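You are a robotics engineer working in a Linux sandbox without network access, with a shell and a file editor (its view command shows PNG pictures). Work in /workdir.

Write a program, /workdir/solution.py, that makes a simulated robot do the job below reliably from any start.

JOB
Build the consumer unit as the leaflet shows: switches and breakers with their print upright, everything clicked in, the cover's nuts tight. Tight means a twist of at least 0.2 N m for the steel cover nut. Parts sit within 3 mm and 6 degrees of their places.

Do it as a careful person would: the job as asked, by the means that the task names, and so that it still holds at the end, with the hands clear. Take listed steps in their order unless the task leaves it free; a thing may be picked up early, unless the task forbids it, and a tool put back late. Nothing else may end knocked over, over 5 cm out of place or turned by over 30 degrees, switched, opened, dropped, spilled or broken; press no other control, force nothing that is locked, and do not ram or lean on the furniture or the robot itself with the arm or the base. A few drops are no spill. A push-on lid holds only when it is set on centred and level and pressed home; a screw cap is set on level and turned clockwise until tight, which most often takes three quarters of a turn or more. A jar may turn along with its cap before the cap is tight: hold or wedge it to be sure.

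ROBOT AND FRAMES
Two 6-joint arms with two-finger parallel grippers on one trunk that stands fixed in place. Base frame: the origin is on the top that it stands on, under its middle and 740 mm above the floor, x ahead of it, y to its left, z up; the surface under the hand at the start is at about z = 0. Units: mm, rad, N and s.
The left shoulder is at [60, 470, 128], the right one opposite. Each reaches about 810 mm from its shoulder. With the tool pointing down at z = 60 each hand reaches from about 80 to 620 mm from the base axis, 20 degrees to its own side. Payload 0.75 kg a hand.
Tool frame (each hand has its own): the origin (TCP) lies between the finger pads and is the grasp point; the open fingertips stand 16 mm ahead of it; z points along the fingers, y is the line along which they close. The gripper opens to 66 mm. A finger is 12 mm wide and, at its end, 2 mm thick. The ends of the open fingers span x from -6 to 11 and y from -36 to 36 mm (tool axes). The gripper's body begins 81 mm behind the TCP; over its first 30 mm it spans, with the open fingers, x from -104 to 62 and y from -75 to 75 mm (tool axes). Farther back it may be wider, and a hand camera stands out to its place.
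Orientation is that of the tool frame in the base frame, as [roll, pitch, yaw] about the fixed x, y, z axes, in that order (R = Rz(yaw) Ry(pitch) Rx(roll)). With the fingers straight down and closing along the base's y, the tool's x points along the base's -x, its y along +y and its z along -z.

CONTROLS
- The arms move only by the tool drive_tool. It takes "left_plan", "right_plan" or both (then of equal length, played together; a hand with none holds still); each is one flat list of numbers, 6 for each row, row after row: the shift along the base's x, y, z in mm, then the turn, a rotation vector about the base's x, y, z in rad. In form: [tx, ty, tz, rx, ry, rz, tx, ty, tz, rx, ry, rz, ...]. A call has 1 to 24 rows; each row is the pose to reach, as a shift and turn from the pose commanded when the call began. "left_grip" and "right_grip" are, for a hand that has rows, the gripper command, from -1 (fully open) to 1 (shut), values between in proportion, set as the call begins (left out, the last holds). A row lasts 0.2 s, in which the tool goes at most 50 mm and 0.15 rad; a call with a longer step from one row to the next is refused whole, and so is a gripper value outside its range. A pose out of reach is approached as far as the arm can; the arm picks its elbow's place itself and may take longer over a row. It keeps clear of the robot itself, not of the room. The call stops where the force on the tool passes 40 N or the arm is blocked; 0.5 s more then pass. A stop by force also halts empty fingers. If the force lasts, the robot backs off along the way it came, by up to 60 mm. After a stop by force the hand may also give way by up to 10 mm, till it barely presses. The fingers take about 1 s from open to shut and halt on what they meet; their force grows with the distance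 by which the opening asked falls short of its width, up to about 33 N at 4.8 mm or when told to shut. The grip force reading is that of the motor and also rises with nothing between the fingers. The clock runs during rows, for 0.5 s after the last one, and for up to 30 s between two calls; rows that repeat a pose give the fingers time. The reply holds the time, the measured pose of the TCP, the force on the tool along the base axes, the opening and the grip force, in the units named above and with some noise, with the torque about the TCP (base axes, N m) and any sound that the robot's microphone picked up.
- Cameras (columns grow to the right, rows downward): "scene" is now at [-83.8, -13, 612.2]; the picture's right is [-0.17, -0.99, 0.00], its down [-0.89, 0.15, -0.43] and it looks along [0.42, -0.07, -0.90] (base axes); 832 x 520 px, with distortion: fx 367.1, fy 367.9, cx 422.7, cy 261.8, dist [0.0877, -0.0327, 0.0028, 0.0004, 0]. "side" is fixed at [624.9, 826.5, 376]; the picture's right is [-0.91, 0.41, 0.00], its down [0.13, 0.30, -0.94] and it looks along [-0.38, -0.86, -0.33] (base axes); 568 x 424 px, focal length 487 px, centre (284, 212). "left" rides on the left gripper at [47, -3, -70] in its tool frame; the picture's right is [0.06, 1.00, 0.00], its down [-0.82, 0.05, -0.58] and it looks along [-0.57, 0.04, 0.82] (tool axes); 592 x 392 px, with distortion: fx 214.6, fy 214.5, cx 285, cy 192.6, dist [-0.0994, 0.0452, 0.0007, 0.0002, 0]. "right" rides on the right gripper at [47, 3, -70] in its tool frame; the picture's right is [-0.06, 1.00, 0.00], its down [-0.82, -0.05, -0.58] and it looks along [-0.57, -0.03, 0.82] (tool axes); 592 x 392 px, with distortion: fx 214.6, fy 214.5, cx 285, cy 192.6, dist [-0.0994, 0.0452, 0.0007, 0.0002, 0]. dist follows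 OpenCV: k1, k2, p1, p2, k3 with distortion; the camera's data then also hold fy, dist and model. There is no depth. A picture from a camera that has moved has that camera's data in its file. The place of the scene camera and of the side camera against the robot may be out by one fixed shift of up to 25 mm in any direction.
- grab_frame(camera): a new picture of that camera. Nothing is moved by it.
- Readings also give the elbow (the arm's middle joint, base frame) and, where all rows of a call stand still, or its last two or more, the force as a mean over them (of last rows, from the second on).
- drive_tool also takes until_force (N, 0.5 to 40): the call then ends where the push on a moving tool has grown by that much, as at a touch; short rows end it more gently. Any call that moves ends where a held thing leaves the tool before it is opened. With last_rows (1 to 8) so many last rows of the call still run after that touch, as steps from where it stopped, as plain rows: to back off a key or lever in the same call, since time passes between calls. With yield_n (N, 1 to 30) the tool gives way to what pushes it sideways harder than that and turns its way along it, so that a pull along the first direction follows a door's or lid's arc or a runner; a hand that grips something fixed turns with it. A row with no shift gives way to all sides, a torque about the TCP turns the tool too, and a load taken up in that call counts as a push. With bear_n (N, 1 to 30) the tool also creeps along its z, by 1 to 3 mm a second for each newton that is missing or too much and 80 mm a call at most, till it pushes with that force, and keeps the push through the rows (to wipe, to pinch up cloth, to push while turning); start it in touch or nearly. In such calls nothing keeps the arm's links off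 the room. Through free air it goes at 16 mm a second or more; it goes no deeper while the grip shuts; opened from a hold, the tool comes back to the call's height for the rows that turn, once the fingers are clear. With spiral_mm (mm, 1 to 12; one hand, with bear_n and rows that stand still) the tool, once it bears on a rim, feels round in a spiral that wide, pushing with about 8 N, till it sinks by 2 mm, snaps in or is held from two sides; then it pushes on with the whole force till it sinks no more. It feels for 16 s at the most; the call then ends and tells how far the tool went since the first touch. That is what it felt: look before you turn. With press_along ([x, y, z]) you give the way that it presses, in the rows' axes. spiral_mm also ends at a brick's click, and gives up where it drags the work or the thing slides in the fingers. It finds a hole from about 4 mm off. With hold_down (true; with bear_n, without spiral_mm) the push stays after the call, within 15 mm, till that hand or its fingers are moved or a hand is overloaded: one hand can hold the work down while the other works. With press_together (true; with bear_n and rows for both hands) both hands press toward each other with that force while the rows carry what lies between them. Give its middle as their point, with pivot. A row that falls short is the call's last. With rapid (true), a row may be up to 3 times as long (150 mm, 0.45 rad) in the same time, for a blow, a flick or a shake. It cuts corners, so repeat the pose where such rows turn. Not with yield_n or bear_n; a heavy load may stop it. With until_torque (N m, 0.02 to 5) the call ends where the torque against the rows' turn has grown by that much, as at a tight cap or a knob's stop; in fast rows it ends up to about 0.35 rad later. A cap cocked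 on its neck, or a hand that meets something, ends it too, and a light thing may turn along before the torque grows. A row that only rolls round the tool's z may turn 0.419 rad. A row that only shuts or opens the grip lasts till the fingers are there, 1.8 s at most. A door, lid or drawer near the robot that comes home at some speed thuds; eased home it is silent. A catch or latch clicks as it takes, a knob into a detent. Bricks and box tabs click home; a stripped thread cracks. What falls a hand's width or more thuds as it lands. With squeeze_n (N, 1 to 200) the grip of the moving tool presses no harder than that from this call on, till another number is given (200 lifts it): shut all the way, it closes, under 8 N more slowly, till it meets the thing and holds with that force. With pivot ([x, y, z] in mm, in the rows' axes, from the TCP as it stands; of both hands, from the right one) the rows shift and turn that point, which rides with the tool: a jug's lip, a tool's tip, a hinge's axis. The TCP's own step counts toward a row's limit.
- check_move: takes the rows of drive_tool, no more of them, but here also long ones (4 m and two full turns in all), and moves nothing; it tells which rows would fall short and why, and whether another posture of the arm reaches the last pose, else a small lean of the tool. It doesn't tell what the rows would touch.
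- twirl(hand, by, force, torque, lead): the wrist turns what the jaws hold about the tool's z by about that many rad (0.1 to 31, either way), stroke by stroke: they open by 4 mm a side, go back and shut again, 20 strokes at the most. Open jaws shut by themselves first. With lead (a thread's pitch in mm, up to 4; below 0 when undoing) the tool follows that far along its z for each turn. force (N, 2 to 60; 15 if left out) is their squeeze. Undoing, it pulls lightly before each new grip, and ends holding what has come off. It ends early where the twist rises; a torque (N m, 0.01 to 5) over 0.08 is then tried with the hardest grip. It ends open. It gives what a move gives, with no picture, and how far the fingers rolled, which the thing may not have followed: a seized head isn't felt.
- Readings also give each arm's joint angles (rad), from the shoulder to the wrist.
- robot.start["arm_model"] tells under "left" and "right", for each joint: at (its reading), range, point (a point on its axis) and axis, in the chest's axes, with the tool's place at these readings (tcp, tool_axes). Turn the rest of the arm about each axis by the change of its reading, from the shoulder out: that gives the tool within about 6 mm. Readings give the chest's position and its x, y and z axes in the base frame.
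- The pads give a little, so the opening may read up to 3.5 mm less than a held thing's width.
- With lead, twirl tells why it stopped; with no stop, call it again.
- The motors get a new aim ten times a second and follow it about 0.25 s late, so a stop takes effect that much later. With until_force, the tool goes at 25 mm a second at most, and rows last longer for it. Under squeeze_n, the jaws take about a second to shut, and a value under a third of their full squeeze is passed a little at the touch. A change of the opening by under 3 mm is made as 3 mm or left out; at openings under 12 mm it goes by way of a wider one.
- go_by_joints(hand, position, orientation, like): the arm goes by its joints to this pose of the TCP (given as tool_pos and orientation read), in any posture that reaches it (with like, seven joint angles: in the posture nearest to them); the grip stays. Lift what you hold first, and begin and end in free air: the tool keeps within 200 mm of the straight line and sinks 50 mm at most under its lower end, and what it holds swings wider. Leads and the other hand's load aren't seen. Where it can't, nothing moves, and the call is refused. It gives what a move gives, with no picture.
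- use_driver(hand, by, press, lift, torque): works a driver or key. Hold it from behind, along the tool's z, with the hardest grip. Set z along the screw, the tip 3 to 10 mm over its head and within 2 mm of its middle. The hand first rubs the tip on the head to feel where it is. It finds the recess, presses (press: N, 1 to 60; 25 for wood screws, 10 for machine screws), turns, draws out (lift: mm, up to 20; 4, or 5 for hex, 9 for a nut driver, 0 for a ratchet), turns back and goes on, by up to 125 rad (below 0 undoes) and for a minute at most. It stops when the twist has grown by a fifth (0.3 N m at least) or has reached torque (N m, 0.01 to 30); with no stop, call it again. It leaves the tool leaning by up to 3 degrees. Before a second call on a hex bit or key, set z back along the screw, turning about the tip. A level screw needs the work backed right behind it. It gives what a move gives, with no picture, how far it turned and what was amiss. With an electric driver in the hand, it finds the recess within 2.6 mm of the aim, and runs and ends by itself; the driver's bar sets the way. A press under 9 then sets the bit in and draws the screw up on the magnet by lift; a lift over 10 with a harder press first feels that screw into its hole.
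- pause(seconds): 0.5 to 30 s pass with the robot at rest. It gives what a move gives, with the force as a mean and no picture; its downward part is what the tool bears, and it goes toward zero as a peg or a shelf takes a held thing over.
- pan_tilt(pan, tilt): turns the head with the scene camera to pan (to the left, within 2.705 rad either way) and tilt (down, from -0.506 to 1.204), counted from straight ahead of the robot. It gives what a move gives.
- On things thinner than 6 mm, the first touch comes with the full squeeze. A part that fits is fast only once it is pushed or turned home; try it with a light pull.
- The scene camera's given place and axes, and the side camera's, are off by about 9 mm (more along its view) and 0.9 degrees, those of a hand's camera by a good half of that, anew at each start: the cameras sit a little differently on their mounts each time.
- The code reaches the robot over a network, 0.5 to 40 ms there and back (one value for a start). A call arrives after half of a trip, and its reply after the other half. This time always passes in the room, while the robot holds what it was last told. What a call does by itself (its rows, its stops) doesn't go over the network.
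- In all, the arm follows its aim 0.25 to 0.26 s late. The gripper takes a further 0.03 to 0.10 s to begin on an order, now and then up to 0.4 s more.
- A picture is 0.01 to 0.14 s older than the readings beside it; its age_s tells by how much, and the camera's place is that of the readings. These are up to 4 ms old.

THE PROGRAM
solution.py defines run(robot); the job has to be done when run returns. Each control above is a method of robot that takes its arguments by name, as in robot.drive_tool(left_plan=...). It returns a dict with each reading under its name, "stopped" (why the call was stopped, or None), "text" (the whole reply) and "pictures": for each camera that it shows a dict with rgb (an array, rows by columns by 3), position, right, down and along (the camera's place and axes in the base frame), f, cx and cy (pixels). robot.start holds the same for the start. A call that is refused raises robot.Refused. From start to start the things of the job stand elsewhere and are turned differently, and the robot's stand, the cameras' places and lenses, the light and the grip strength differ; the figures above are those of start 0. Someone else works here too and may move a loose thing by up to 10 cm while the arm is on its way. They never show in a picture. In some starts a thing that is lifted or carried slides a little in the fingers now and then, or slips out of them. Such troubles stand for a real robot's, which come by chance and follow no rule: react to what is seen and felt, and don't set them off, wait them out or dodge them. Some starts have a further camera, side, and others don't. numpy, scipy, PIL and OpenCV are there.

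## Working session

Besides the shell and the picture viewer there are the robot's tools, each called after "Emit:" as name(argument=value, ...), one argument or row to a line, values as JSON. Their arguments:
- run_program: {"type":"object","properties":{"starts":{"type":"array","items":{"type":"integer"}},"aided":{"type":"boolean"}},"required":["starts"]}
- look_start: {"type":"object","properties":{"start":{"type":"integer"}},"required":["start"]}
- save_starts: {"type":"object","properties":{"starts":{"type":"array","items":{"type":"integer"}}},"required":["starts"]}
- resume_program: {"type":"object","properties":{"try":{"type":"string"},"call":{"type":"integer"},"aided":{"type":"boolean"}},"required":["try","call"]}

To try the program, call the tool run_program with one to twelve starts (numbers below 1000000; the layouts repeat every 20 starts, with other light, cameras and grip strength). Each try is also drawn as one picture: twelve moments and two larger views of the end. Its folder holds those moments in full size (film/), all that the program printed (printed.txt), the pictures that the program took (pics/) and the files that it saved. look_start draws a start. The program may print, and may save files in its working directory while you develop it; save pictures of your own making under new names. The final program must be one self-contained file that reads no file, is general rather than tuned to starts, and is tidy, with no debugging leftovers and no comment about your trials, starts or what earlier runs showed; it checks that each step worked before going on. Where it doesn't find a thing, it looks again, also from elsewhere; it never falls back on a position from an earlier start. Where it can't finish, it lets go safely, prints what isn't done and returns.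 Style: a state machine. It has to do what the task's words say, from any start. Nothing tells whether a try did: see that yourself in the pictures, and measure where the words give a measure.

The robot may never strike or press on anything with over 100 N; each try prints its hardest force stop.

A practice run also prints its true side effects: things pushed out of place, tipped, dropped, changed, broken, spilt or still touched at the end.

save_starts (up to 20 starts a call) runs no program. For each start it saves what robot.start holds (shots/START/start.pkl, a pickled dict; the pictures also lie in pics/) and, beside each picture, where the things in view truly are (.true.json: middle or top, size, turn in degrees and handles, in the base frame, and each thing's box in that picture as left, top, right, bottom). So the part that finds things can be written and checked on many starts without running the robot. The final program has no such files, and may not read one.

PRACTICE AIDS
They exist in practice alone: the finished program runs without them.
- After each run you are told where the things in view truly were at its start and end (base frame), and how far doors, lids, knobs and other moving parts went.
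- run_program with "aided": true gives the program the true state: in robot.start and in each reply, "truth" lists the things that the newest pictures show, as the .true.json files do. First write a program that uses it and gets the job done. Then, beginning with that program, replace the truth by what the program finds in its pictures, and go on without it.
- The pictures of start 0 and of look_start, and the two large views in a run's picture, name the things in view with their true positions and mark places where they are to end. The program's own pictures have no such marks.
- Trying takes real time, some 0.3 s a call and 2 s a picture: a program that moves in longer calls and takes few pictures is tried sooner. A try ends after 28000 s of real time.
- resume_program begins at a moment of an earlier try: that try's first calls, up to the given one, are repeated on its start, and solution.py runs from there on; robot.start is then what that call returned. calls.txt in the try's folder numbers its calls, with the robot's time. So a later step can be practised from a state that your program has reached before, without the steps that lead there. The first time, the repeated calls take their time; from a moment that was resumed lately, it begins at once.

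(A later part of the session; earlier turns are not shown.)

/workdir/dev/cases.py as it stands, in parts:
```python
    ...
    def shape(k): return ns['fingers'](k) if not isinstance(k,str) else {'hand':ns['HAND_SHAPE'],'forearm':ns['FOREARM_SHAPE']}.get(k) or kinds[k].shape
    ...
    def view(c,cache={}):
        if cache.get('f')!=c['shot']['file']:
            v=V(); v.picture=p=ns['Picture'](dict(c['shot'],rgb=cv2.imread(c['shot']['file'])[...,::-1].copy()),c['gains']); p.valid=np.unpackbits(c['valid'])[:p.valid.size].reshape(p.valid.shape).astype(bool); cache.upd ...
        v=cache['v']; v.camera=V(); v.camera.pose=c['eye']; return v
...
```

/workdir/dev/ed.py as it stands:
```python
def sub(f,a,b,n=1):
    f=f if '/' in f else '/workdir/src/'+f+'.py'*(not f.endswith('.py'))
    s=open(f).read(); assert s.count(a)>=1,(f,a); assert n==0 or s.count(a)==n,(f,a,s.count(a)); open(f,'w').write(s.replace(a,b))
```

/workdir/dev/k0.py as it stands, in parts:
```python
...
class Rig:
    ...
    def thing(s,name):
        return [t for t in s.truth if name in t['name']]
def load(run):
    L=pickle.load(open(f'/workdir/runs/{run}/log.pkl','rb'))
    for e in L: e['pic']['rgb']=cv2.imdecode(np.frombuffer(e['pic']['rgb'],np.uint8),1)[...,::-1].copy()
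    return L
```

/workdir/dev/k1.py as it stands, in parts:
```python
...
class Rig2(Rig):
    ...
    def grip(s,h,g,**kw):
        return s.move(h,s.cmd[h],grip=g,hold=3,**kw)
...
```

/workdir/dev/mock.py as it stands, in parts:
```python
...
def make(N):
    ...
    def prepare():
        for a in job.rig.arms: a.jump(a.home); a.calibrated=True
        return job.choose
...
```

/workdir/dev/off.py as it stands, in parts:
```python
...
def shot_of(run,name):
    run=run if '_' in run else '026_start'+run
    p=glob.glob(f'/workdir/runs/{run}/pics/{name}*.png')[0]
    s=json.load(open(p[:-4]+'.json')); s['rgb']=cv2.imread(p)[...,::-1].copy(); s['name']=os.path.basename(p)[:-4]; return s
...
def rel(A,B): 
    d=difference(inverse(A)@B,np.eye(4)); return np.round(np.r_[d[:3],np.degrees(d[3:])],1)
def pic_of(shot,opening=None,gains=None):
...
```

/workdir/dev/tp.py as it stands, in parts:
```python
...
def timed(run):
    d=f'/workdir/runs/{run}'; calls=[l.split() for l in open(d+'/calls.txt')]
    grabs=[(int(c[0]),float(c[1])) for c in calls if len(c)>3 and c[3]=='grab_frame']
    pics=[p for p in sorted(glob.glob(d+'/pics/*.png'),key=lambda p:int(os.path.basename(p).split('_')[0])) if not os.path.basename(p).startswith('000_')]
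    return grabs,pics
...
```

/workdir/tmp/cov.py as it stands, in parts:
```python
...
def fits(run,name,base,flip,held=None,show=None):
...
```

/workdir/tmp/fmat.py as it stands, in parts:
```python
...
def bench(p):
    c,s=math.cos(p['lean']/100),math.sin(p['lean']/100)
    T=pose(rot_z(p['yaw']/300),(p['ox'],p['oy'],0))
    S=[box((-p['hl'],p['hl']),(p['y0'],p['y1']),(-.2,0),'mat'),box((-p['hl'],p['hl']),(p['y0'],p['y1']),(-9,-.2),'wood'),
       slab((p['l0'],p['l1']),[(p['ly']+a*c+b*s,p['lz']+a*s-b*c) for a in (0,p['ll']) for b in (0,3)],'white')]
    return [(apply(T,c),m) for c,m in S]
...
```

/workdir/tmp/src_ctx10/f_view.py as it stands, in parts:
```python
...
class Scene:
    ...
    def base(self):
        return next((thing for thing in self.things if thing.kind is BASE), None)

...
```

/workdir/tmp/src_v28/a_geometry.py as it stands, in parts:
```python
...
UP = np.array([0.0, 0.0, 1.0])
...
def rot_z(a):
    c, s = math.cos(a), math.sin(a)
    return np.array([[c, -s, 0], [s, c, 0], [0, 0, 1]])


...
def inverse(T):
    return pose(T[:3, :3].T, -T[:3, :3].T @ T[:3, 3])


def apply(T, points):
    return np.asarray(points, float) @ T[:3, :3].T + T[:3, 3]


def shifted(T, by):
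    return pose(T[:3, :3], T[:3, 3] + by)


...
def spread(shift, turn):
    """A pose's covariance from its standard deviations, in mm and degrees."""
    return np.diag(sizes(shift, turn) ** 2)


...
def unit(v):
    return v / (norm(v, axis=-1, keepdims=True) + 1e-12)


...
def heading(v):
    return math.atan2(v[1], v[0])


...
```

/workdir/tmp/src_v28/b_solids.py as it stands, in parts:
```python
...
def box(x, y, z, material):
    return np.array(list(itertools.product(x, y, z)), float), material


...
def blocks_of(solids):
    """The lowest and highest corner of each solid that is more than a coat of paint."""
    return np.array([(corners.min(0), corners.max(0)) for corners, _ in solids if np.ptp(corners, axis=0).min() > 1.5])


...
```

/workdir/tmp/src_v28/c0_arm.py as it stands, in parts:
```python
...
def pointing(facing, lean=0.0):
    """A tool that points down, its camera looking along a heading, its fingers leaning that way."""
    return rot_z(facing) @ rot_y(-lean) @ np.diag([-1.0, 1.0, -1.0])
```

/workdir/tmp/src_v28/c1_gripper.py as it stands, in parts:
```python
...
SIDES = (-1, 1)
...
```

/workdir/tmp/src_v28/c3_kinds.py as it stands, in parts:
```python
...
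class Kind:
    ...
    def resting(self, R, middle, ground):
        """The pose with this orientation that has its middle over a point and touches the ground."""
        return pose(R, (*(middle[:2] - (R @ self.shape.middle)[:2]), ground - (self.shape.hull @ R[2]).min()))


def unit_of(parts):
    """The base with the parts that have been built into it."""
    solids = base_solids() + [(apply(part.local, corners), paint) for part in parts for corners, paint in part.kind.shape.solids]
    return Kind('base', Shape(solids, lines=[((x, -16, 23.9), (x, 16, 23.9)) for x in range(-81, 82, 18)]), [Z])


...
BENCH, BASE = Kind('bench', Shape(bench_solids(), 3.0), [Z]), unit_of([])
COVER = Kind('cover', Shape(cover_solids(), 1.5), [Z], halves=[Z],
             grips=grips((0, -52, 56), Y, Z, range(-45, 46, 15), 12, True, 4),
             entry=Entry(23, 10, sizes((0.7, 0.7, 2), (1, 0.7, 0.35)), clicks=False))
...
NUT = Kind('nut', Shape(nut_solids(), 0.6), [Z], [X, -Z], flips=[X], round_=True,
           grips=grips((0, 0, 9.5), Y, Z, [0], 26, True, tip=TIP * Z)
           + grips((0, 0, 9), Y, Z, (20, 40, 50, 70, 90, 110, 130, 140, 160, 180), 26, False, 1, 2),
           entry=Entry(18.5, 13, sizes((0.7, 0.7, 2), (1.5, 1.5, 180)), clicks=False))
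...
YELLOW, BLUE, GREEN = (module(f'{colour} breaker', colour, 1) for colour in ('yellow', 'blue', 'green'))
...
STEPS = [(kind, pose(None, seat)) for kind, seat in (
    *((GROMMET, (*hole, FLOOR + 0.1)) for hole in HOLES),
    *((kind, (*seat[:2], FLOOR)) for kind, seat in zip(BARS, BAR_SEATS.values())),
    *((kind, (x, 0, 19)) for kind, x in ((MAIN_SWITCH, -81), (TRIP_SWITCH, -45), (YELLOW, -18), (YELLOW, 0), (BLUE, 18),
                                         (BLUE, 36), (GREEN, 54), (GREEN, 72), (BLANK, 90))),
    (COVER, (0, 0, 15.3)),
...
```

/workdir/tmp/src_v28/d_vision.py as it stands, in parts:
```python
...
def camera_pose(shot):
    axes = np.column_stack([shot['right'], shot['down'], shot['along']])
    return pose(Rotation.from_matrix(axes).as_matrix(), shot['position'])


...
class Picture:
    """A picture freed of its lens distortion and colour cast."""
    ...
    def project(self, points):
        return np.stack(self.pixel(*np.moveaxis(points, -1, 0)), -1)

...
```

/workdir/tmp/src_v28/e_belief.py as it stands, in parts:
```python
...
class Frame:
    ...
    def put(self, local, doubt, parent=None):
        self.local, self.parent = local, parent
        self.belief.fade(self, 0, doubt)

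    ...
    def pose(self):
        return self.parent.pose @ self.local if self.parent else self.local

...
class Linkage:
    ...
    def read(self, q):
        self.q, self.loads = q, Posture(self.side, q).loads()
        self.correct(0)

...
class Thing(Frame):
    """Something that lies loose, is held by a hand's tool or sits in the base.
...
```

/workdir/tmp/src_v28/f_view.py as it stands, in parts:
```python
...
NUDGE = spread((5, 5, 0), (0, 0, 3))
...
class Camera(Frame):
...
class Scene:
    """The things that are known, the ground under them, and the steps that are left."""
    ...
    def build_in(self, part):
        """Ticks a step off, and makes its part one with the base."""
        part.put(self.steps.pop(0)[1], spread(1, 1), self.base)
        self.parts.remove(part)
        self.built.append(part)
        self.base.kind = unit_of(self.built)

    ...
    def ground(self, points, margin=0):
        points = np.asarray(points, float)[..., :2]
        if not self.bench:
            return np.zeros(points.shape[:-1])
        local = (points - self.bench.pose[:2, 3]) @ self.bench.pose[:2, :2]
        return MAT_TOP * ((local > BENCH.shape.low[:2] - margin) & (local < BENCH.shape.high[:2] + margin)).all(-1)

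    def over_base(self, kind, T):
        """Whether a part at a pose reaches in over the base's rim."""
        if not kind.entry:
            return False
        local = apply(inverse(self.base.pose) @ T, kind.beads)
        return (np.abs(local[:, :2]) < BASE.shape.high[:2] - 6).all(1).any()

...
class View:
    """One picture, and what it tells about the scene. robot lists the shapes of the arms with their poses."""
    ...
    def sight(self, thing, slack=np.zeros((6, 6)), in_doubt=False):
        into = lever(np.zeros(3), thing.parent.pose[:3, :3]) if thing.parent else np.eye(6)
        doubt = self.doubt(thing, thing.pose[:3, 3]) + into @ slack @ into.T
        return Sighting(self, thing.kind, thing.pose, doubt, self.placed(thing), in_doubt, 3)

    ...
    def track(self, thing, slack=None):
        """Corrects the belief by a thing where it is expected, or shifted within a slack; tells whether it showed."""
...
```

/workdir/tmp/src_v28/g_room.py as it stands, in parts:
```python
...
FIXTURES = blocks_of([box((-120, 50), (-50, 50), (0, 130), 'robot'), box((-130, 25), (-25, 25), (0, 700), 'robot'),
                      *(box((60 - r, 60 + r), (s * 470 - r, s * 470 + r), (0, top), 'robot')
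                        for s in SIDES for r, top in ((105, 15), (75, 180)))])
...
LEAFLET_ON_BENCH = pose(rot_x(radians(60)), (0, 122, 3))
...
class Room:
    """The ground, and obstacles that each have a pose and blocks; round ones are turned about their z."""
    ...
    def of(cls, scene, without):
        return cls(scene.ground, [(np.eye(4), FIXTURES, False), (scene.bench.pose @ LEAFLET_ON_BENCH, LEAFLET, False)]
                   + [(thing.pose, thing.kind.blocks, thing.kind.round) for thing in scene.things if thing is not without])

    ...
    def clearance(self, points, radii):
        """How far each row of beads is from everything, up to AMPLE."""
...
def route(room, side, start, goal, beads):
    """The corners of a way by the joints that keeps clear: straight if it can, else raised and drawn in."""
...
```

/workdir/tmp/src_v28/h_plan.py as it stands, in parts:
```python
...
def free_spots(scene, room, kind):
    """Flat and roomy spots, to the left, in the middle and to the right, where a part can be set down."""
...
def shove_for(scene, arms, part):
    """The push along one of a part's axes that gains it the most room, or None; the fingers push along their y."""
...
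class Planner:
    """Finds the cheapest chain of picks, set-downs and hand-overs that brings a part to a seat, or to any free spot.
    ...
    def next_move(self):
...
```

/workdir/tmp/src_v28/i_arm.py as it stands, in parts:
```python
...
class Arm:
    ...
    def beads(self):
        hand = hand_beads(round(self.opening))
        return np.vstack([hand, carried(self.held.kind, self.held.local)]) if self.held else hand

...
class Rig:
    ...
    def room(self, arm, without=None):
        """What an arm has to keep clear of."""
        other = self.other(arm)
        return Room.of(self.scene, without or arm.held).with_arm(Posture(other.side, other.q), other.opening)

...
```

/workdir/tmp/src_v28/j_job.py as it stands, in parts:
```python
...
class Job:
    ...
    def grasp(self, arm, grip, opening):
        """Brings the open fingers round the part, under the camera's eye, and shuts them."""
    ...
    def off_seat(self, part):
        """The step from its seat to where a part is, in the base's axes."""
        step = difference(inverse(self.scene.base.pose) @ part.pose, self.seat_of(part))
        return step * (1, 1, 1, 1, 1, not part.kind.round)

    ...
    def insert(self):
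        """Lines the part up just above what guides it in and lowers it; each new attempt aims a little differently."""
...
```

```bash
cd /workdir; python3 - <<'EOF'
import cv2,glob,json,numpy as np
import sys; sys.path.insert(0,'dev')
exec(open('dev/off.py').read())
tiles=[]
for n in (0,3,5,8,11,13):
    f=glob.glob(f'shots/{n}/pics/*side*.png')
    if not f: continue
    s=json.load(open(f[0][:-4]+'.json')); s['rgb']=cv2.imread(f[0])[...,::-1].copy()
    pic=Picture(s); cam=camera_pose(s); im=cv2.resize(s['rgb'][...,::-1],None,fx=3,fy=3,interpolation=cv2.INTER_CUBIC)
    for lo,hi in FIXTURES[:2]:
        c=np.array([(x,y,z) for x in (lo[0],hi[0]) for y in (lo[1],hi[1]) for z in (lo[2],min(hi[2],400))])
        px=(pic.project(apply(inverse(cam),c))+.5)*3
        for i in range(8):
            for j in range(i):
                if bin(i^j).count('1')==1: cv2.line(im,tuple(px[i].astype(int)),tuple(px[j].astype(int)),(0,255,255),1)
    o=((pic.project(apply(inverse(cam),np.array([[0,0,100.]])))+.5)*3)[0].astype(int); print(n,o,s['position'])
    im=cv2.copyMakeBorder(im,400,400,400,400,0); tiles.append(im[o[1]+400-300:o[1]+400+300,o[0]+400-250:o[0]+400+250])
cv2.imwrite('tmp/v.png',np.hstack(tiles[:3]))
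EOF
```

```text
0 [1180  540] [624.9, 826.5, 376.0]
3 [1369  673] [69.6, 790.1, 481.7]
5 [1716  651] [62.3, 808.5, 433.2]
8 [996 490] [610.8, 794.4, 464.8]
11 [217 720] [81.9, -969.0, 331.8]
13 [484 451] [476.7, -940.5, 556.4]
```

View /workdir/tmp/v.png

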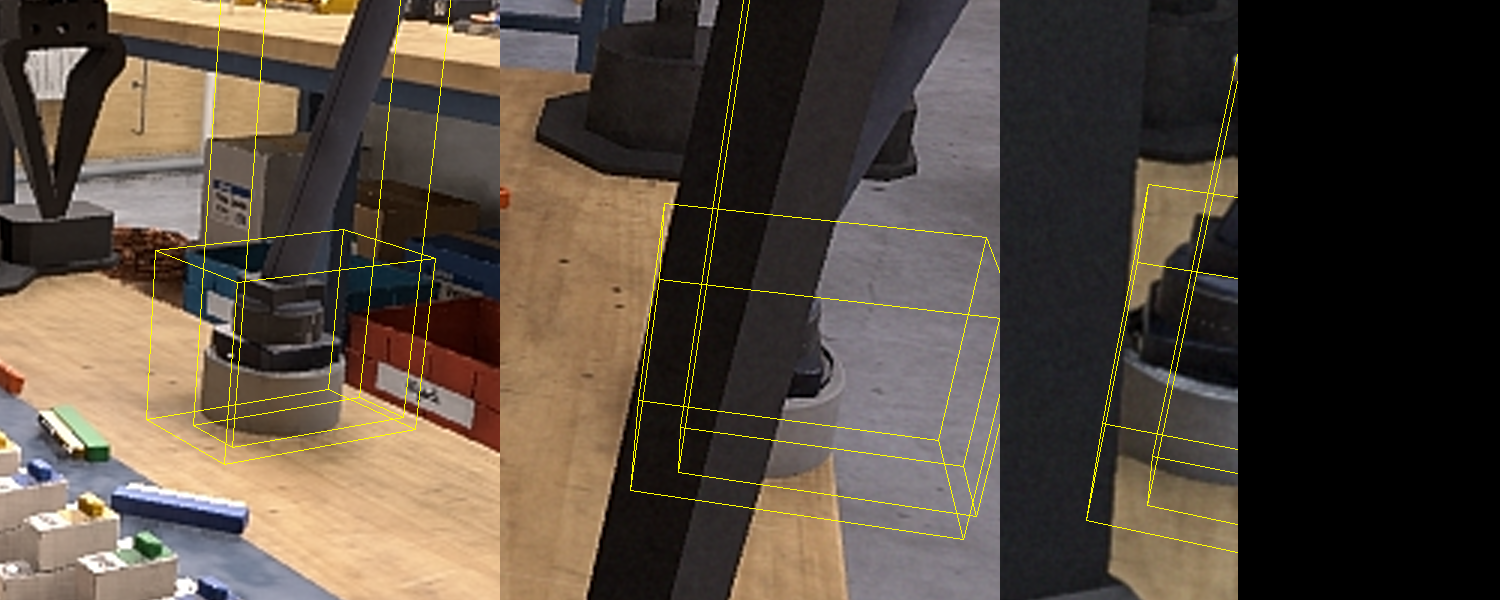

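```bash
cd /workdir; export OMP_NUM_THREADS=1 OPENBLAS_NUM_THREADS=1; cat > tmp/foot.py <<'EOF'
exec(open('/workdir/dev/off.py').read())
RINGS=[(50,0),(50,45),(45,45),(45,70),(36,70),(36,130)]
def draw(s,cam,sc,half=210):
    pic=Picture(s); im=cv2.resize(s['rgb'][...,::-1],None,fx=sc,fy=sc,interpolation=cv2.INTER_CUBIC)
    im=np.uint8(255*(im/255.)**.6)
    a=np.linspace(0,2*pi,40)
    for r,z in RINGS:
        px=(pic.project(apply(inverse(cam),np.c_[r*np.cos(a),r*np.sin(a),0*a+z]))+.5)*sc
        for p in px: cv2.circle(im,tuple(np.clip(p,-5000,5000).astype(int)),1,(0,255,255) if r==50 else (0,255,0) if r==45 else (255,0,255),-1)
    o=((pic.project(apply(inverse(cam),np.array([[0,0,55.]])))+.5)*sc)[0].astype(int)
    im=cv2.copyMakeBorder(im,900,900,900,900,0); return im[o[1]+900-half:o[1]+900+half,o[0]+900-195:o[0]+900+195]
tiles=[]
for n in (0,8,13,11):
    f=glob.glob(f'/workdir/shots/{n}/pics/*side*.png'); s=json.load(open(f[0][:-4]+'.json')); s['rgb']=cv2.imread(f[0])[...,::-1].copy()
    tiles.append(draw(s,camera_pose(s),5))
for name in ('462','473','468','405'):
    s=shot_of('031_start248',name); cam=camera_pose(s)
    tiles.append(draw(s,cam,2 if name!='405' else 4))
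cv2.imwrite('/workdir/tmp/v.png',np.vstack([np.hstack(tiles[:4]),np.hstack(tiles[4:])]))
EOF
python3 tmp/foot.py
```

```text
(no output)
```

View /workdir/tmp/v.png

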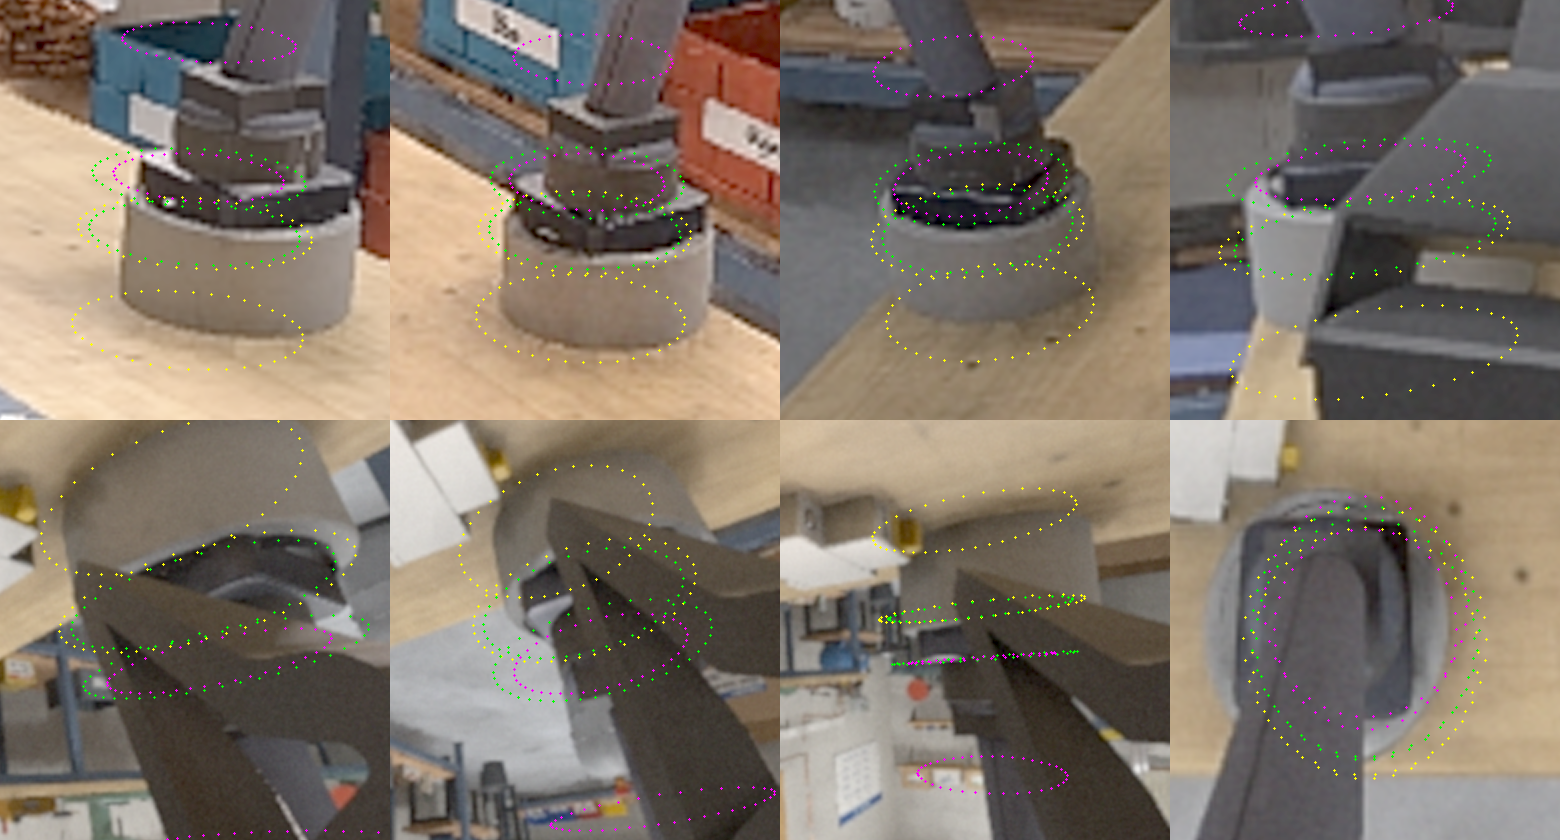

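```bash
cd /workdir; export OMP_NUM_THREADS=1 OPENBLAS_NUM_THREADS=1; sed -n '/^class Thing/,/^class Linkage/p' src/e_belief.py; cat > tmp/e29.py <<'EOF'
import sys; sys.path.insert(0,'dev')
from ed import sub
sub('g_room',"""# The camera's post and the arms' pedestals; the leaflet with its stand, in the leaflet's own frame.
FIXTURES = blocks_of([box((-120, 50), (-50, 50), (0, 130), 'robot'), box((-130, 25), (-25, 25), (0, 700), 'robot'),
""","""# The camera's post and the arms' pedestals; the post's round foot; the leaflet with its stand, in the leaflet's own frame.
FIXTURES = blocks_of([box((-130, 25), (-25, 25), (0, 700), 'robot'),
""")
sub('g_room',"""LEAFLET = blocks_of""","""POST_FOOT = blocks_of([box((-r, r), (-r, r), (0, top), 'robot') for r, top in ((51, 65), (38, 130))])
LEAFLET = blocks_of""")
sub('g_room',"""        return cls(scene.ground, [(np.eye(4), FIXTURES, False), (scene.bench.pose @ LEAFLET_ON_BENCH, LEAFLET, False)]
""","""        return cls(scene.ground, [(np.eye(4), FIXTURES, False), (np.eye(4), POST_FOOT, True),
                                  (scene.bench.pose @ LEAFLET_ON_BENCH, LEAFLET, False)]
""")
sub('h_plan',"""    for axis, sign, arm in itertools.product(part.pose[:3, :3].T, SIDES, arms):
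        R = pointing(heading(axis) + sign * pi / 2)
""","""    for axis, sign, lean, arm in itertools.product(part.pose[:3, :3].T, SIDES, (0, 0.45, -0.45), arms):
        R = pointing(heading(axis) + sign * pi / 2, lean)
""")
sub('h_plan',"""        stances = itertools.product([] if stays else free_spots(scene, self.room, kind), kind.stable)
        places += [((i + 2) * self.seats, kind.resting(R, spot, scene.ground(spot))) for i, (spot, R) in enumerate(stances)]
""","""        stances = itertools.product([] if stays else free_spots(scene, self.room, kind), kind.stable)
        rests = [kind.resting(R, spot, scene.ground(spot)) for spot, R in stances] or [thing.came_from] * bool(holder)
        places += [((i + 2) * self.seats, T) for i, T in enumerate(rests)]
""")
sub('h_plan',"""    A part that stays is only gripped where it is, and not lifted.
""","""    A part that stays is only gripped where it is, and not lifted; one too big for any free spot can go back.
""")
sub('j_job',"""        self.grasp(arm, grip, station.opening)
        if self.stays or""","""        if not self.scene.over_base(part.kind, part.pose):
            part.came_from = part.pose
        self.grasp(arm, grip, station.opening)
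        if self.stays or""")
sub('j_job',"""        One that stays high is lifted out; one that only fails to click is in turn left to be gripped anew, and lifted out.
""","""        One that stays high is lifted out. One that only fails to click, or the cover, which may settle by itself,
        is in turn let go and lifted out.
""")
sub('j_job',"""        stuck = self.off_seat(part)[2] > 3 or part.kind.entry.clicks and self.spent['press'] % 2 == 0
        return self.lift if stuck else self.release
""","""        high, again = self.off_seat(part)[2] > 3, self.spent['press'] % 2 == 0
        stuck = (high and again) if part.kind is COVER else (high or again and part.kind.entry.clicks)
        return self.lift if stuck else self.release
""")
EOF
python3 tmp/e29.py; python3 dev/tp.py 031_start244 1085 1660 6 0.44 36
```

```text
class Thing(Frame):
    """Something that lies loose, is held by a hand's tool or sits in the base.

    vantages are where it was inspected from; misses counts the looks and grasps in a row that didn't find it.
    """

    def __init__(self, belief, kind, local, doubt):
        super().__init__(belief, local, doubt)
        self.kind, self.vantages, self.misses = kind, [], 0

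    @property
    def middle(self):
        return apply(self.pose, self.kind.shape.middle)

    def untold(self, eye):
        """How far a camera at that place is from having a view that tells what the thing is and which way round."""
        facing = unit(eye - self.middle) @ self.pose[:3, 2]
        return max(0.0, 0.55 - (abs(facing) if self.kind is NUT else facing)) * bool(self.kind.flips or self.kind is BLANK)
285 285
['#706 1090s 754_left', '#709 1093s 757_left', '#716 1101s 764_left', '#718 1104s 766_left', '#727 1116s 776_left', '#735 1128s 784_scene', '#738 1131s 787_left', '#747 1146s 796_scene', '#750 1152s 799_left', '#769 1184s 818_left', '#792 1216s 842_left', '#803 1232s 853_left', '#826 1271s 876_left', '#838 1294s 889_left', '#849 1311s 900_scene', '#855 1321s 906_right', '#858 1325s 909_right', '#869 1338s 920_right', '#871 1342s 922_scene', '#875 1348s 926_right', '#880 1353s 931_right', '#884 1359s 935_right', '#888 1364s 939_right', '#896 1375s 947_right', '#914 1399s 965_right', '#921 1416s 972_right', '#927 1426s 978_right', '#950 1459s 1001_right', '#954 1470s 1005_scene', '#965 1491s 1016_right', '#989 1530s 1040_right', '#1000 1551s 1052_right', '#1006 1564s 1058_right', '#1008 1581s 1060_scene', '#1016 1598s 1068_right', '#1044 1642s 1096_right']
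```

View /workdir/tmp/v.png

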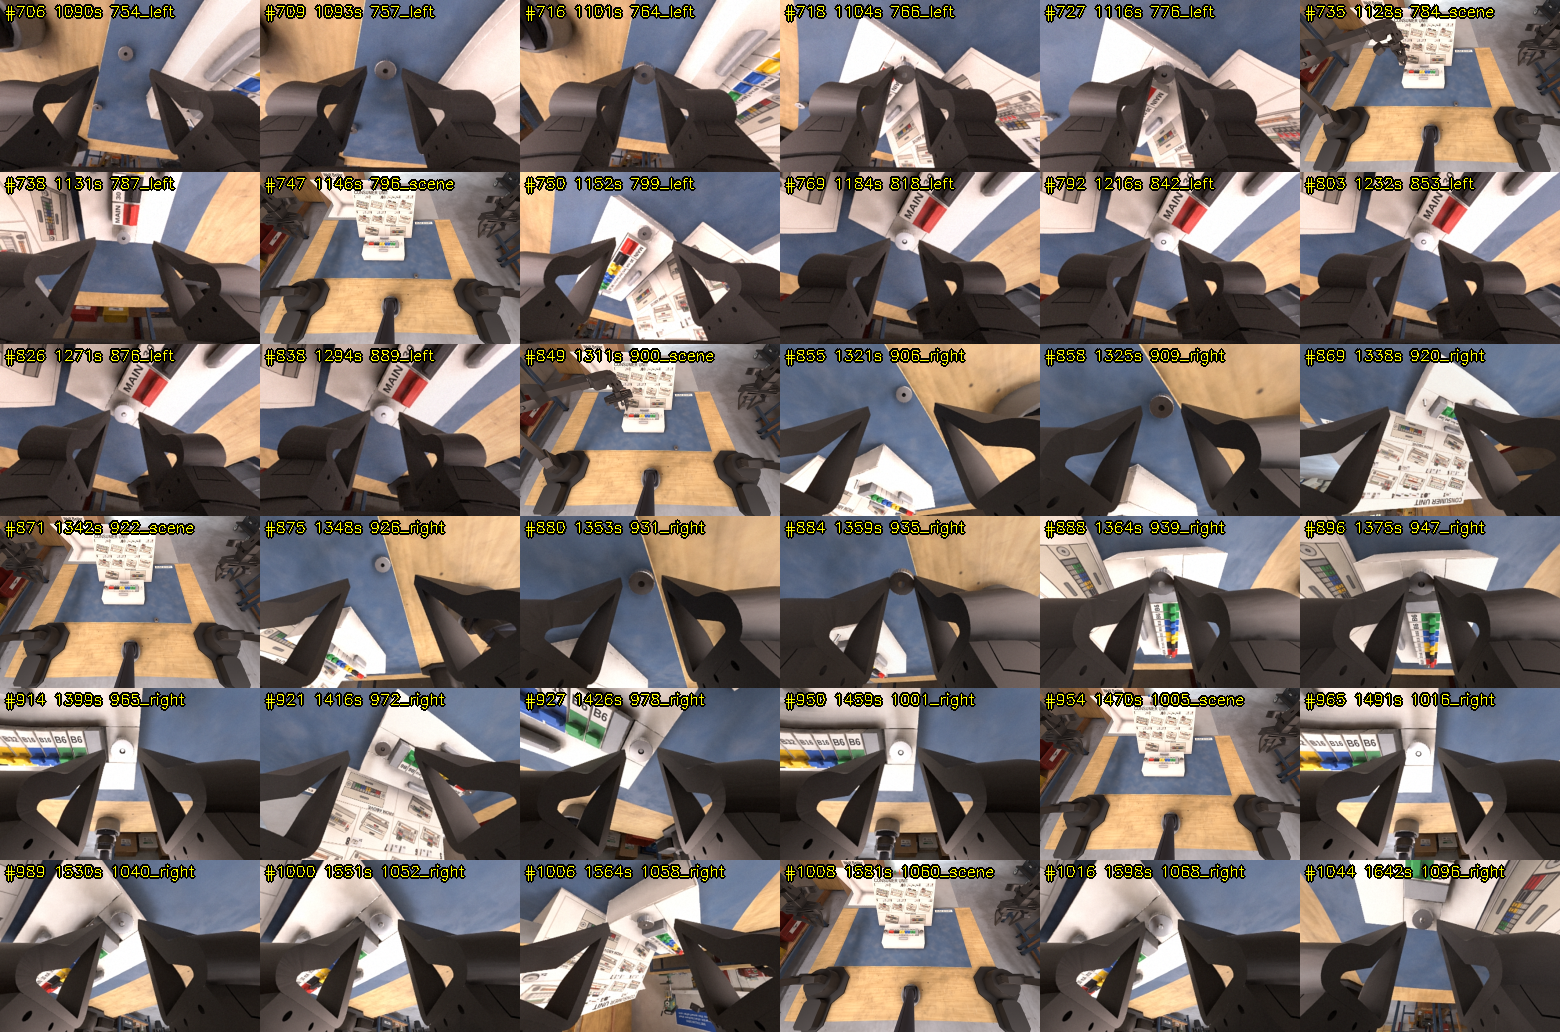

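```bash
cd /workdir; export OMP_NUM_THREADS=1 OPENBLAS_NUM_THREADS=1; python3 - <<'EOF'
import sys; sys.path.insert(0,'dev')
from ed import sub
sub('e_belief',"""    vantages are where it was inspected from; misses counts the looks and grasps in a row that didn't find it.
""","""    vantages are where it was inspected from; misses counts the looks and grasps in a row that didn't find it;
    came_from is its pose when it was last taken from the ground.
""")
sub('e_belief',"self.kind, self.vantages, self.misses = kind, [], 0","self.kind, self.vantages, self.misses, self.came_from = kind, [], 0, local")
EOF
cat > tmp/nutfit.py <<'EOF'
"""nutfit.py RUN t0 t1 x y yaw: the nut on its stud, fitted with several slacks"""
exec(open('/workdir/dev/off.py').read())
class P: pass
def built(n):
    out=[]
    for k,s in STEPS[:n]:
        p=P(); p.kind,p.local=k,s; out.append(p)
    return out
UNIT=unit_of(built(15))
run=sys.argv[1]; t0,t1,x,y,yaw=map(float,sys.argv[2:7]); g,p=tp.timed(run); tiles=[]
for (n,t),q in zip(g,p):
    name=os.path.basename(q)[:-4]
    if not t0<=t<=t1 or 'scene' in name: continue
    shot=shot_of(run,name); sc=Scene(); sc.base=Thing(sc.belief,UNIT,pose(rot_z(radians(yaw)),(x,y,9)),spread(.5,.2))
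    sc.bench=Thing(sc.belief,BENCH,pose(None,(5000,0,9)),spread(1,1))
    cam=Camera(sc.belief,'x',camera_pose(shot),spread(8,3)); view=View(sc,cam,shot,[]); 
    seat=min((s for k,s in STEPS[15:]),key=lambda s:norm((sc.base.pose@s)[:3,3]-cam.pose[:3,3]))
    d=norm((sc.base.pose@seat)[:3,3]-cam.pose[:3,3])
    if d>135: continue
    view.picture=pic_of(shot,32.5)[0]
    if not (view.track(sc.base,spread(6,3)) and view.track(sc.base)): print(name,'no base'); continue
    line='%s %.0fs d%.0f'%(name,t,d); fits=[]
    for slack in (spread(4,8),spread((0,0,4),0)):
        nut=Thing(sc.belief,NUT,np.eye(4),spread(1,1)); nut.put(shifted(seat,4*UP),spread((.4,.4,1.2),1),sc.base)
        s=view.sight(nut,slack); fits.append(s.fit)
        line+=' | %s m%.2f %s'%('G' if s.good else '-',s.fit.match,rel(sc.base.pose@seat,s.pose)[:5])
    print(line,flush=True)
EOF
python3 tmp/nutfit.py 031_start244 1117 1645 363 52 -91
```

```text
782_left 1124s d122 | G m0.81 [  7.    1.5  16.7  -2.6 -12.3] | - m0.78 [-0.3  0.   6.6 -1.  -0.7]
793_left 1139s d120 | G m0.80 [  5.3   1.2  14.4  -2.2 -10.6] | - m0.76 [-0.2  0.4  7.1  0.  -0.1]
806_left 1166s d123 | - m0.79 [ 0.7  0.5  7.9  0.2 -2.6] | - m0.79 [0.  0.5 7.4 0.1 0.5]
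818_left 1184s d126 | G m0.90 [-1.   0.   4.8  0.4 -0.9] | G m0.89 [-0.6  0.1  5.6  0.  -1.3]
830_left 1200s d122 | - m0.80 [  7.2   1.2  16.5  -1.4 -13.2] | - m0.78 [-0.   0.   6.  -0.4 -1.5]
842_left 1216s d122 | - m0.79 [ 1.4  0.3  6.8 -0.8 -4.2] | - m0.78 [ 0.   0.   5.1 -0.4 -1.4]
853_left 1232s d122 | - m0.78 [ 2.1  0.3  6.9 -1.6 -5.7] | - m0.79 [ 0.3  0.1  4.6 -0.7 -1.9]
864_left 1247s d119 | - m0.77 [ 1.8  0.3  5.5 -0.2 -5.2] | - m0.77 [ 0.2  0.2  3.7  0.2 -1.9]
876_left 1271s d120 | G m0.92 [-0.2  0.3  2.   0.1 -2.2] | G m0.93 [-0.6  0.1  1.4  0.1 -1.3]
889_left 1294s d120 | G m0.91 [-0.1  0.6  1.6  0.9 -1.9] | G m0.92 [-0.4  0.4  1.3  0.5 -1.2]
939_right 1364s d134 | G m0.88 [-1.5 -0.6 23.8 -7.   5.2] | - m0.69 [-1.2  1.3  4.6 -1.5 -4.6]
947_right 1375s d115 | G m0.90 [-4.   0.3  2.5 -3.   6.4] | G m0.89 [-1.3  0.3  5.2 -1.5  0.4]
952_right no base
965_right 1399s d128 | G m0.85 [  0.8  -5.    5.6 -19.4  -7.8] | G m0.80 [-0.4 -0.3  7.  -3.1 -1.4]
978_right 1426s d125 | G m0.93 [ -0.4  -5.    0.4 -13.5   2.3] | G m0.93 [-0.5 -0.1  3.9  0.3 -1.6]
989_right 1441s d128 | G m0.81 [  0.1  -6.1   5.3 -23.5  -5.5] | - m0.75 [-0.4 -0.1  7.3 -2.9 -1.3]
1001_right 1459s d127 | G m0.88 [ -2.2  -5.2  -1.1 -13.5   3.1] | G m0.85 [-0.3 -0.4  4.  -1.7 -2. ]
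1016_right 1491s d123 | - m0.75 [ -0.6  -7.8   3.2 -27.9  -2.4] | - m0.74 [-0.7  1.   9.  -2.6 -0.9]
1029_right 1509s d122 | G m0.87 [  1.   -5.2   3.  -19.2  -9.1] | G m0.86 [-1.4 -1.   0.2 -0.8  0.6]
1040_right 1530s d123 | G m0.92 [-5.1 -2.6 -1.8 -3.   7.6] | G m0.89 [-1.5  0.   3.8 -1.2 -0.8]
1052_right no base
1068_right 1598s d118 | G m0.90 [-2.   0.2  2.2  5.3  1.5] | G m0.90 [-0.9  0.   3.6  0.2 -1.7]
1083_right no base
1096_right 1642s d131 | G m0.98 [ 1.9  0.2 -5.1 -3.2 -2.5] | G m0.90 [-0.3  0.9 -1.6 -1.1  0.7]
```

```bash
cd /workdir; export OMP_NUM_THREADS=1 OPENBLAS_NUM_THREADS=1; python3 - <<'EOF'
import sys; sys.path.insert(0,'dev')
from ed import sub
sub('j_job',"""        return view.track(self.part, spread(4, 8) if self.part.parent else NUDGE)
""","""        return view.track(self.part, ALONG_STUD if self.on_stud else spread(4, 8) if self.part.parent else NUDGE)
""")
sub('j_job',"""PATIENCE = 130
""","""ALONG_STUD = spread((1.5, 1.5, 4), 1.5)
PATIENCE = 130
""")
EOF
sed -i 's/for slack in (spread(4,8),spread((0,0,4),0))/for slack in (ALONG_STUD,)/' tmp/nutfit.py; python3 tmp/nutfit.py 031_start244 1117 1645 363 52 -91 > tmp/nf.txt &
cat > tmp/post2.py <<'EOF'
"""post2.py seed n mode: parts dropped near the post (mode 0) or anywhere (1); shoves till a plan is found"""
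import sys,os; sys.path.insert(0,'/workdir/dev')
import mock,numpy as np,time
ns,G,job,R=mock.make(16); job.prepare(); sc=job.scene; allparts=list(sc.parts)
rng=np.random.default_rng(int(sys.argv[1])); mode=int(sys.argv[3]); seats={}
for k,s in G.STEPS: seats.setdefault(k,s)
kinds=[G.GROMMET,G.BUSBAR,G.EARTH_BAR,G.MAIN_SWITCH,G.BLUE,G.BLUE,G.BLANK,G.NUT]
def attempt(part):
    kind=part.kind; log=''; t=time.process_time(); T=part.pose
    for n in range(4):
        m=next((m for least in (1.0,-1.5) if (m:=G.Planner(sc,job.rig.arms,part,seats[kind],least,0,False).next_move())),None)
        way=m and m.station.empty
        if not m:
            s=G.shove_for(sc,job.rig.arms,part)
            if not s: log+='NONE'; break
            way=s.station
        arm=(m or s).arm
        if G.route(job.rig.room(arm),arm.side,arm.q,way.path[-1],arm.beads()) is None: log+='(noroute)'
        if m: log+='ok'; break
        tool=part.pose@s.grip.tool; part.put(G.shifted(part.pose,0.85*G.SHOVE*G.unit(tool[:3,1]*(1,1,0))),G.spread(.1,.1)); log+='shove '
    print(log,kind.name,G.apply(T,kind.shape.middle)[:2].round(),'x',T[:3,0].round(1),'z',T[:3,2].round(1),'%.1fs'%(time.process_time()-t),flush=True)
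if mode==0:
    part=[p for p in allparts if p.kind is G.BLUE][0]; sc.parts[:]=[part]
    z=-np.array([np.cos(np.radians(-7)),np.sin(np.radians(-7)),0]); x=np.array([0,0,1.])
    part.put(G.BLUE.resting(np.column_stack([x,np.cross(z,x),z]),np.array([84,51,0.]),0),G.spread(.1,.1)); attempt(part)
for it in range(int(sys.argv[2])):
  for kind in kinds:
    part=[p for p in allparts if p.kind is kind][0]; sc.parts[:]=[part]
    while True:
        mid=np.array([rng.uniform(55,125),rng.uniform(-130,130),0]) if mode==0 else np.array([rng.uniform(125,560),rng.uniform(-400,400),0])
        ups=np.unique(kind.stances[:,2].round(2),axis=0); up=ups[rng.integers(len(ups))]
        c=np.flatnonzero(np.abs(kind.stances[:,2]-up).max(1)<0.02)
        T=kind.resting(G.rot_z(rng.uniform(0,6.28))@kind.stances[c[0]],mid,sc.ground(mid)); pts=G.apply(T,kind.beads)
        gap=G.Room(lambda p:-np.inf,G.Room.of(sc,part).obstacles).clearance(pts[None],np.zeros(len(pts)))[0]
        if gap>0 and (mode==0 or gap<25) and not sc.over_base(kind,T): break
    part.put(T,G.spread(.1,.1)); attempt(part)
EOF
timeout 400 python3 tmp/post2.py 1 6 0; wait; cat tmp/nf.txt
```

```text
ok blue breaker [84.0 51.0] x [0.0 0.0 1.0] z [-1.0  0.1 -0.0] 0.4s
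ok grommet [ 91.0 117.0] x [ 0.9 -0.3  0.0] z [-0.0 -0.0 -1.0] 0.7s
ok busbar [ 77.0 -20.0] x [ 0.5 -0.9  0.0] z [-0.0 -0.0 -1.0] 0.4s
ok earth bar [84.0 13.0] x [ 0.0 -1.0  0.0] z [-0.0 -0.0 -1.0] 0.3s
ok main switch [106.0  11.0] x [-0.0  0.0  1.0] z [ 0.2 -1.0  0.0] 0.1s
ok blue breaker [ 66.0 122.0] x [0.7 0.7 0.0] z [0.0 0.0 1.0] 0.1s
ok blue breaker [99.0 72.0] x [-0.8 -0.7  0.0] z [0.0 0.0 1.0] 0.1s
ok blanking module [ 119.0 -120.0] x [-1.0  0.3  0.0] z [0.3 1.0 0.0] 0.1s
ok nut [59.0 37.0] x [ 0.6 -0.8  0.0] z [0.0 0.0 1.0] 1.8s
ok grommet [ 97.0 -62.0] x [-1.0 -0.1  0.0] z [0.0 0.0 1.0] 0.3s
ok busbar [91.0 66.0] x [0.6 0.8 0.0] z [ 0.8 -0.6  0.0] 0.6s
ok earth bar [112.0  48.0] x [0.4 0.9 0.0] z [ 0.9 -0.4  0.0] 1.3s
ok main switch [111.0 -80.0] x [0.9 0.5 0.0] z [ 0.5 -0.9  0.0] 0.1s
ok blue breaker [115.0  94.0] x [-0.0  0.0  1.0] z [ 1.0 -0.2  0.0] 0.1s
ok blue breaker [  74.0 -128.0] x [-0.0 -0.0  1.0] z [0.6 0.8 0.0] 0.1s
ok blanking module [105.0  87.0] x [0.0 0.0 1.0] z [-0.2 -1.0  0.0] 0.6s
ok nut [100.0  79.0] x [ 1.0 -0.2  0.0] z [-0.0 -0.0 -1.0] 0.7s
ok grommet [66.0 -5.0] x [-0.9  0.5  0.0] z [0.0 0.0 1.0] 3.0s
ok busbar [  96.0 -124.0] x [-0.5 -0.9  0.0] z [-0.9  0.5  0.0] 0.9s
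ok earth bar [119.0  85.0] x [-0.5 -0.8  0.0] z [0.0 0.0 1.0] 0.2s
ok main switch [72.0 70.0] x [0.0 0.0 1.0] z [-0.2 -1.0  0.0] 0.2s
ok blue breaker [ 113.0 -114.0] x [0.5 0.9 0.0] z [ 0.9 -0.5  0.0] 0.1s
ok blue breaker [ 81.0 -48.0] x [-0.0 -0.0  1.0] z [0.4 0.9 0.0] 0.5s
shove shove shove shove  blanking module [  84.0 -102.0] x [-0.7 -0.7  0.0] z [-0.0  0.0 -1.0] 1.7s
ok nut [82.0 59.0] x [-0.9  0.4  0.0] z [0.0 0.0 1.0] 0.6s
ok grommet [116.0  34.0] x [ 0.3 -0.7  0.7] z [-0.3  0.7  0.7] 1.2s
ok busbar [ 72.0 -63.0] x [0.9 0.4 0.0] z [ 0.0 -0.0 -1.0] 0.4s
ok earth bar [73.0 68.0] x [0.7 0.7 0.0] z [ 0.0 -0.0 -1.0] 0.1s
ok main switch [ 63.0 -77.0] x [-0.4  0.9  0.0] z [0.0 0.0 1.0] 0.2s
ok blue breaker [77.0 20.0] x [ 1.0 -0.2  0.0] z [0.2 1.0 0.0] 0.3s
ok blue breaker [109.0  76.0] x [-0.8 -0.6  0.0] z [-0.6  0.8  0.0] 0.1s
ok blanking module [119.0  49.0] x [-0.0 -0.0  1.0] z [1.0 0.0 0.0] 0.1s
ok nut [90.0 74.0] x [-0.3  1.0  0.0] z [ 0.0  0.0 -1.0] 0.6s
ok grommet [109.0   7.0] x [ 0.0 -0.0  1.0] z [-1.0  0.2  0.0] 0.4s
ok busbar [64.0 61.0] x [-0.8  0.6  0.0] z [0.6 0.8 0.0] 0.5s
ok earth bar [71.0 89.0] x [-0.8  0.6  0.0] z [ 0.0  0.0 -1.0] 0.1s
ok main switch [123.0  33.0] x [-0.0 -0.0  1.0] z [1.0 0.1 0.0] 0.1s
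ok blue breaker [ 77.0 -27.0] x [ 0.9 -0.4  0.0] z [-0.4 -0.9  0.0] 0.2s
ok blue breaker [ 69.0 127.0] x [-0.6  0.8  0.0] z [0.8 0.6 0.0] 0.1s
ok blanking module [100.0 -31.0] x [-0.0  0.0  1.0] z [ 0.7 -0.7  0.0] 0.1s
ok nut [  90.0 -126.0] x [ 1.0 -0.2  0.0] z [-0.0 -0.0 -1.0] 0.6s
ok grommet [75.0 65.0] x [-0.9  0.4  0.0] z [0.0 0.0 1.0] 0.8s
ok busbar [ 70.0 105.0] x [-0.3  0.9  0.0] z [0.0 0.0 1.0] 0.3s
ok earth bar [125.0 -62.0] x [ 0.6 -0.8  0.0] z [-0.0 -0.0 -1.0] 0.2s
ok main switch [97.0 80.0] x [-0.6  0.8  0.0] z [0.8 0.6 0.0] 0.1s
ok blue breaker [ 108.0 -123.0] x [-0.9  0.3  0.0] z [0.3 0.9 0.0] 0.1s
ok blue breaker [97.0 94.0] x [-0.0 -0.0 -1.0] z [-0.8 -0.6  0.0] 0.4s
ok blanking module [75.0 74.0] x [-0.0  1.0  0.0] z [1.0 0.0 0.0] 0.1s
ok nut [ 60.0 120.0] x [ 0.1 -1.0  0.0] z [0.0 0.0 1.0] 0.1s
782_left 1124s d122 | - m0.78 [ 0.2 -0.   7.2 -1.9 -1.8]
793_left 1139s d120 | - m0.77 [ 0.2  0.5  7.4  0.3 -1.9]
806_left 1166s d123 | - m0.79 [0.3 0.8 7.8 0.7 0.2]
818_left 1184s d126 | G m0.89 [-0.8  0.   5.2 -0.1 -1.2]
830_left 1200s d122 | - m0.77 [ 0.6  0.1  6.7 -0.7 -2.8]
842_left 1216s d122 | - m0.79 [ 0.7  0.2  6.1 -0.5 -2.8]
853_left 1232s d122 | - m0.79 [ 1.2  0.2  5.6 -0.8 -3.8]
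864_left 1247s d119 | - m0.75 [ 0.8  0.2  4.3  0.3 -3. ]
876_left 1271s d120 | G m0.93 [-0.7  0.   1.3  0.  -1.3]
889_left 1294s d120 | G m0.91 [-0.6  0.5  1.   1.2 -0.9]
939_right 1364s d134 | - m0.69 [-0.5  1.2  5.2 -1.8 -6.5]
947_right 1375s d115 | G m0.89 [-2.6  0.6  3.7 -1.2  3.1]
952_right no base
965_right 1399s d128 | G m0.81 [-0.4 -1.6  6.2 -6.8 -1.5]
978_right 1426s d125 | G m0.95 [-0.1 -0.4  3.4 -0.  -2.8]
989_right 1441s d128 | - m0.77 [-0.4 -1.3  6.9 -6.5 -1.6]
1001_right 1459s d127 | G m0.85 [ 0.2 -1.2  3.8 -4.3 -4.6]
1016_right 1491s d123 | - m0.72 [-0.5  0.2  8.2 -4.3 -1.5]
1029_right 1509s d122 | G m0.82 [ 0.2 -1.8  3.7 -6.4 -4.2]
1040_right 1530s d123 | G m0.93 [-4.4 -2.6 -1.6 -3.   4.6]
1052_right no base
1068_right 1598s d118 | G m0.91 [-1.   0.1  3.1  2.4 -2.2]
1083_right no base
1096_right 1642s d131 | G m0.98 [ 1.1  0.8 -4.4 -1.  -1. ]
```

```bash
cd /workdir; export OMP_NUM_THREADS=1 OPENBLAS_NUM_THREADS=1; (timeout 300 python3 tmp/post2.py 2 10 1 > tmp/p2.txt &) ; cat > tmp/covback.py <<'EOF'
"""mock: the cover's first seating fails for good, so it has to go back and be gripped anew"""
import sys,os,io,contextlib; sys.path.insert(0,'/workdir/dev'); os.environ['RECOVER']='1'
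import mock,numpy as np,traceback
for N in map(int,sys.argv[1:]):
    ns,G,job,R=mock.make(N); sc=job.scene; buf=io.StringIO()
    with contextlib.redirect_stdout(buf):
        for k,s in G.STEPS[:14]:
            sc.build_in(next(p for p in sc.parts if p.kind is k))
        job.rig.latches=13; del sc.steps[1:]; insert=job.insert; n=[0]
        def bad():
            n[0]+=1
            return job.lift if n[0]<4 else insert()
        bad.__name__='insert'; job.insert=bad
        try: job.run()
        except Exception: traceback.print_exc(file=sys.stdout)
    print(N,' '.join(l.split()[1] if l.startswith('==') else '<'+l[:60]+'>' for l in buf.getvalue().splitlines() if l.startswith(('==','Setback','Not','Trace')) or 'Error' in l)[:520],flush=True)
EOF
ls tmp/scene*.pkl | wc -l; timeout 280 python3 tmp/covback.py 11 16 3 0 1 2 4 5 6 7 8 9 10 12 13 14 15 17 18 19; sleep 20; grep -c "^ok" tmp/p2.txt; grep -v "^ok" tmp/p2.txt
```

```text
21
53
NONE blanking module [167.0 351.0] x [ 0.0 -1.0  0.0] z [-0.0 -0.0 -1.0] 0.3s
shove shove shove shove  blanking module [514.0 216.0] x [1.0 0.0 0.0] z [ 0.0 -0.0 -1.0] 0.8s
shove shove shove shove  blanking module [ 553.0 -294.0] x [ 0.7 -0.7  0.0] z [-0.0 -0.0 -1.0] 0.5sTraceback (most recent call last):
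  File "/workdir/tmp/covback.py", line 8, in <module>
    sc.build_in(next(p for p in sc.parts if p.kind is k))
                ~~~~^^^^^^^^^^^^^^^^^^^^^^^^^^^^^^^^^^^^
StopIteration
```

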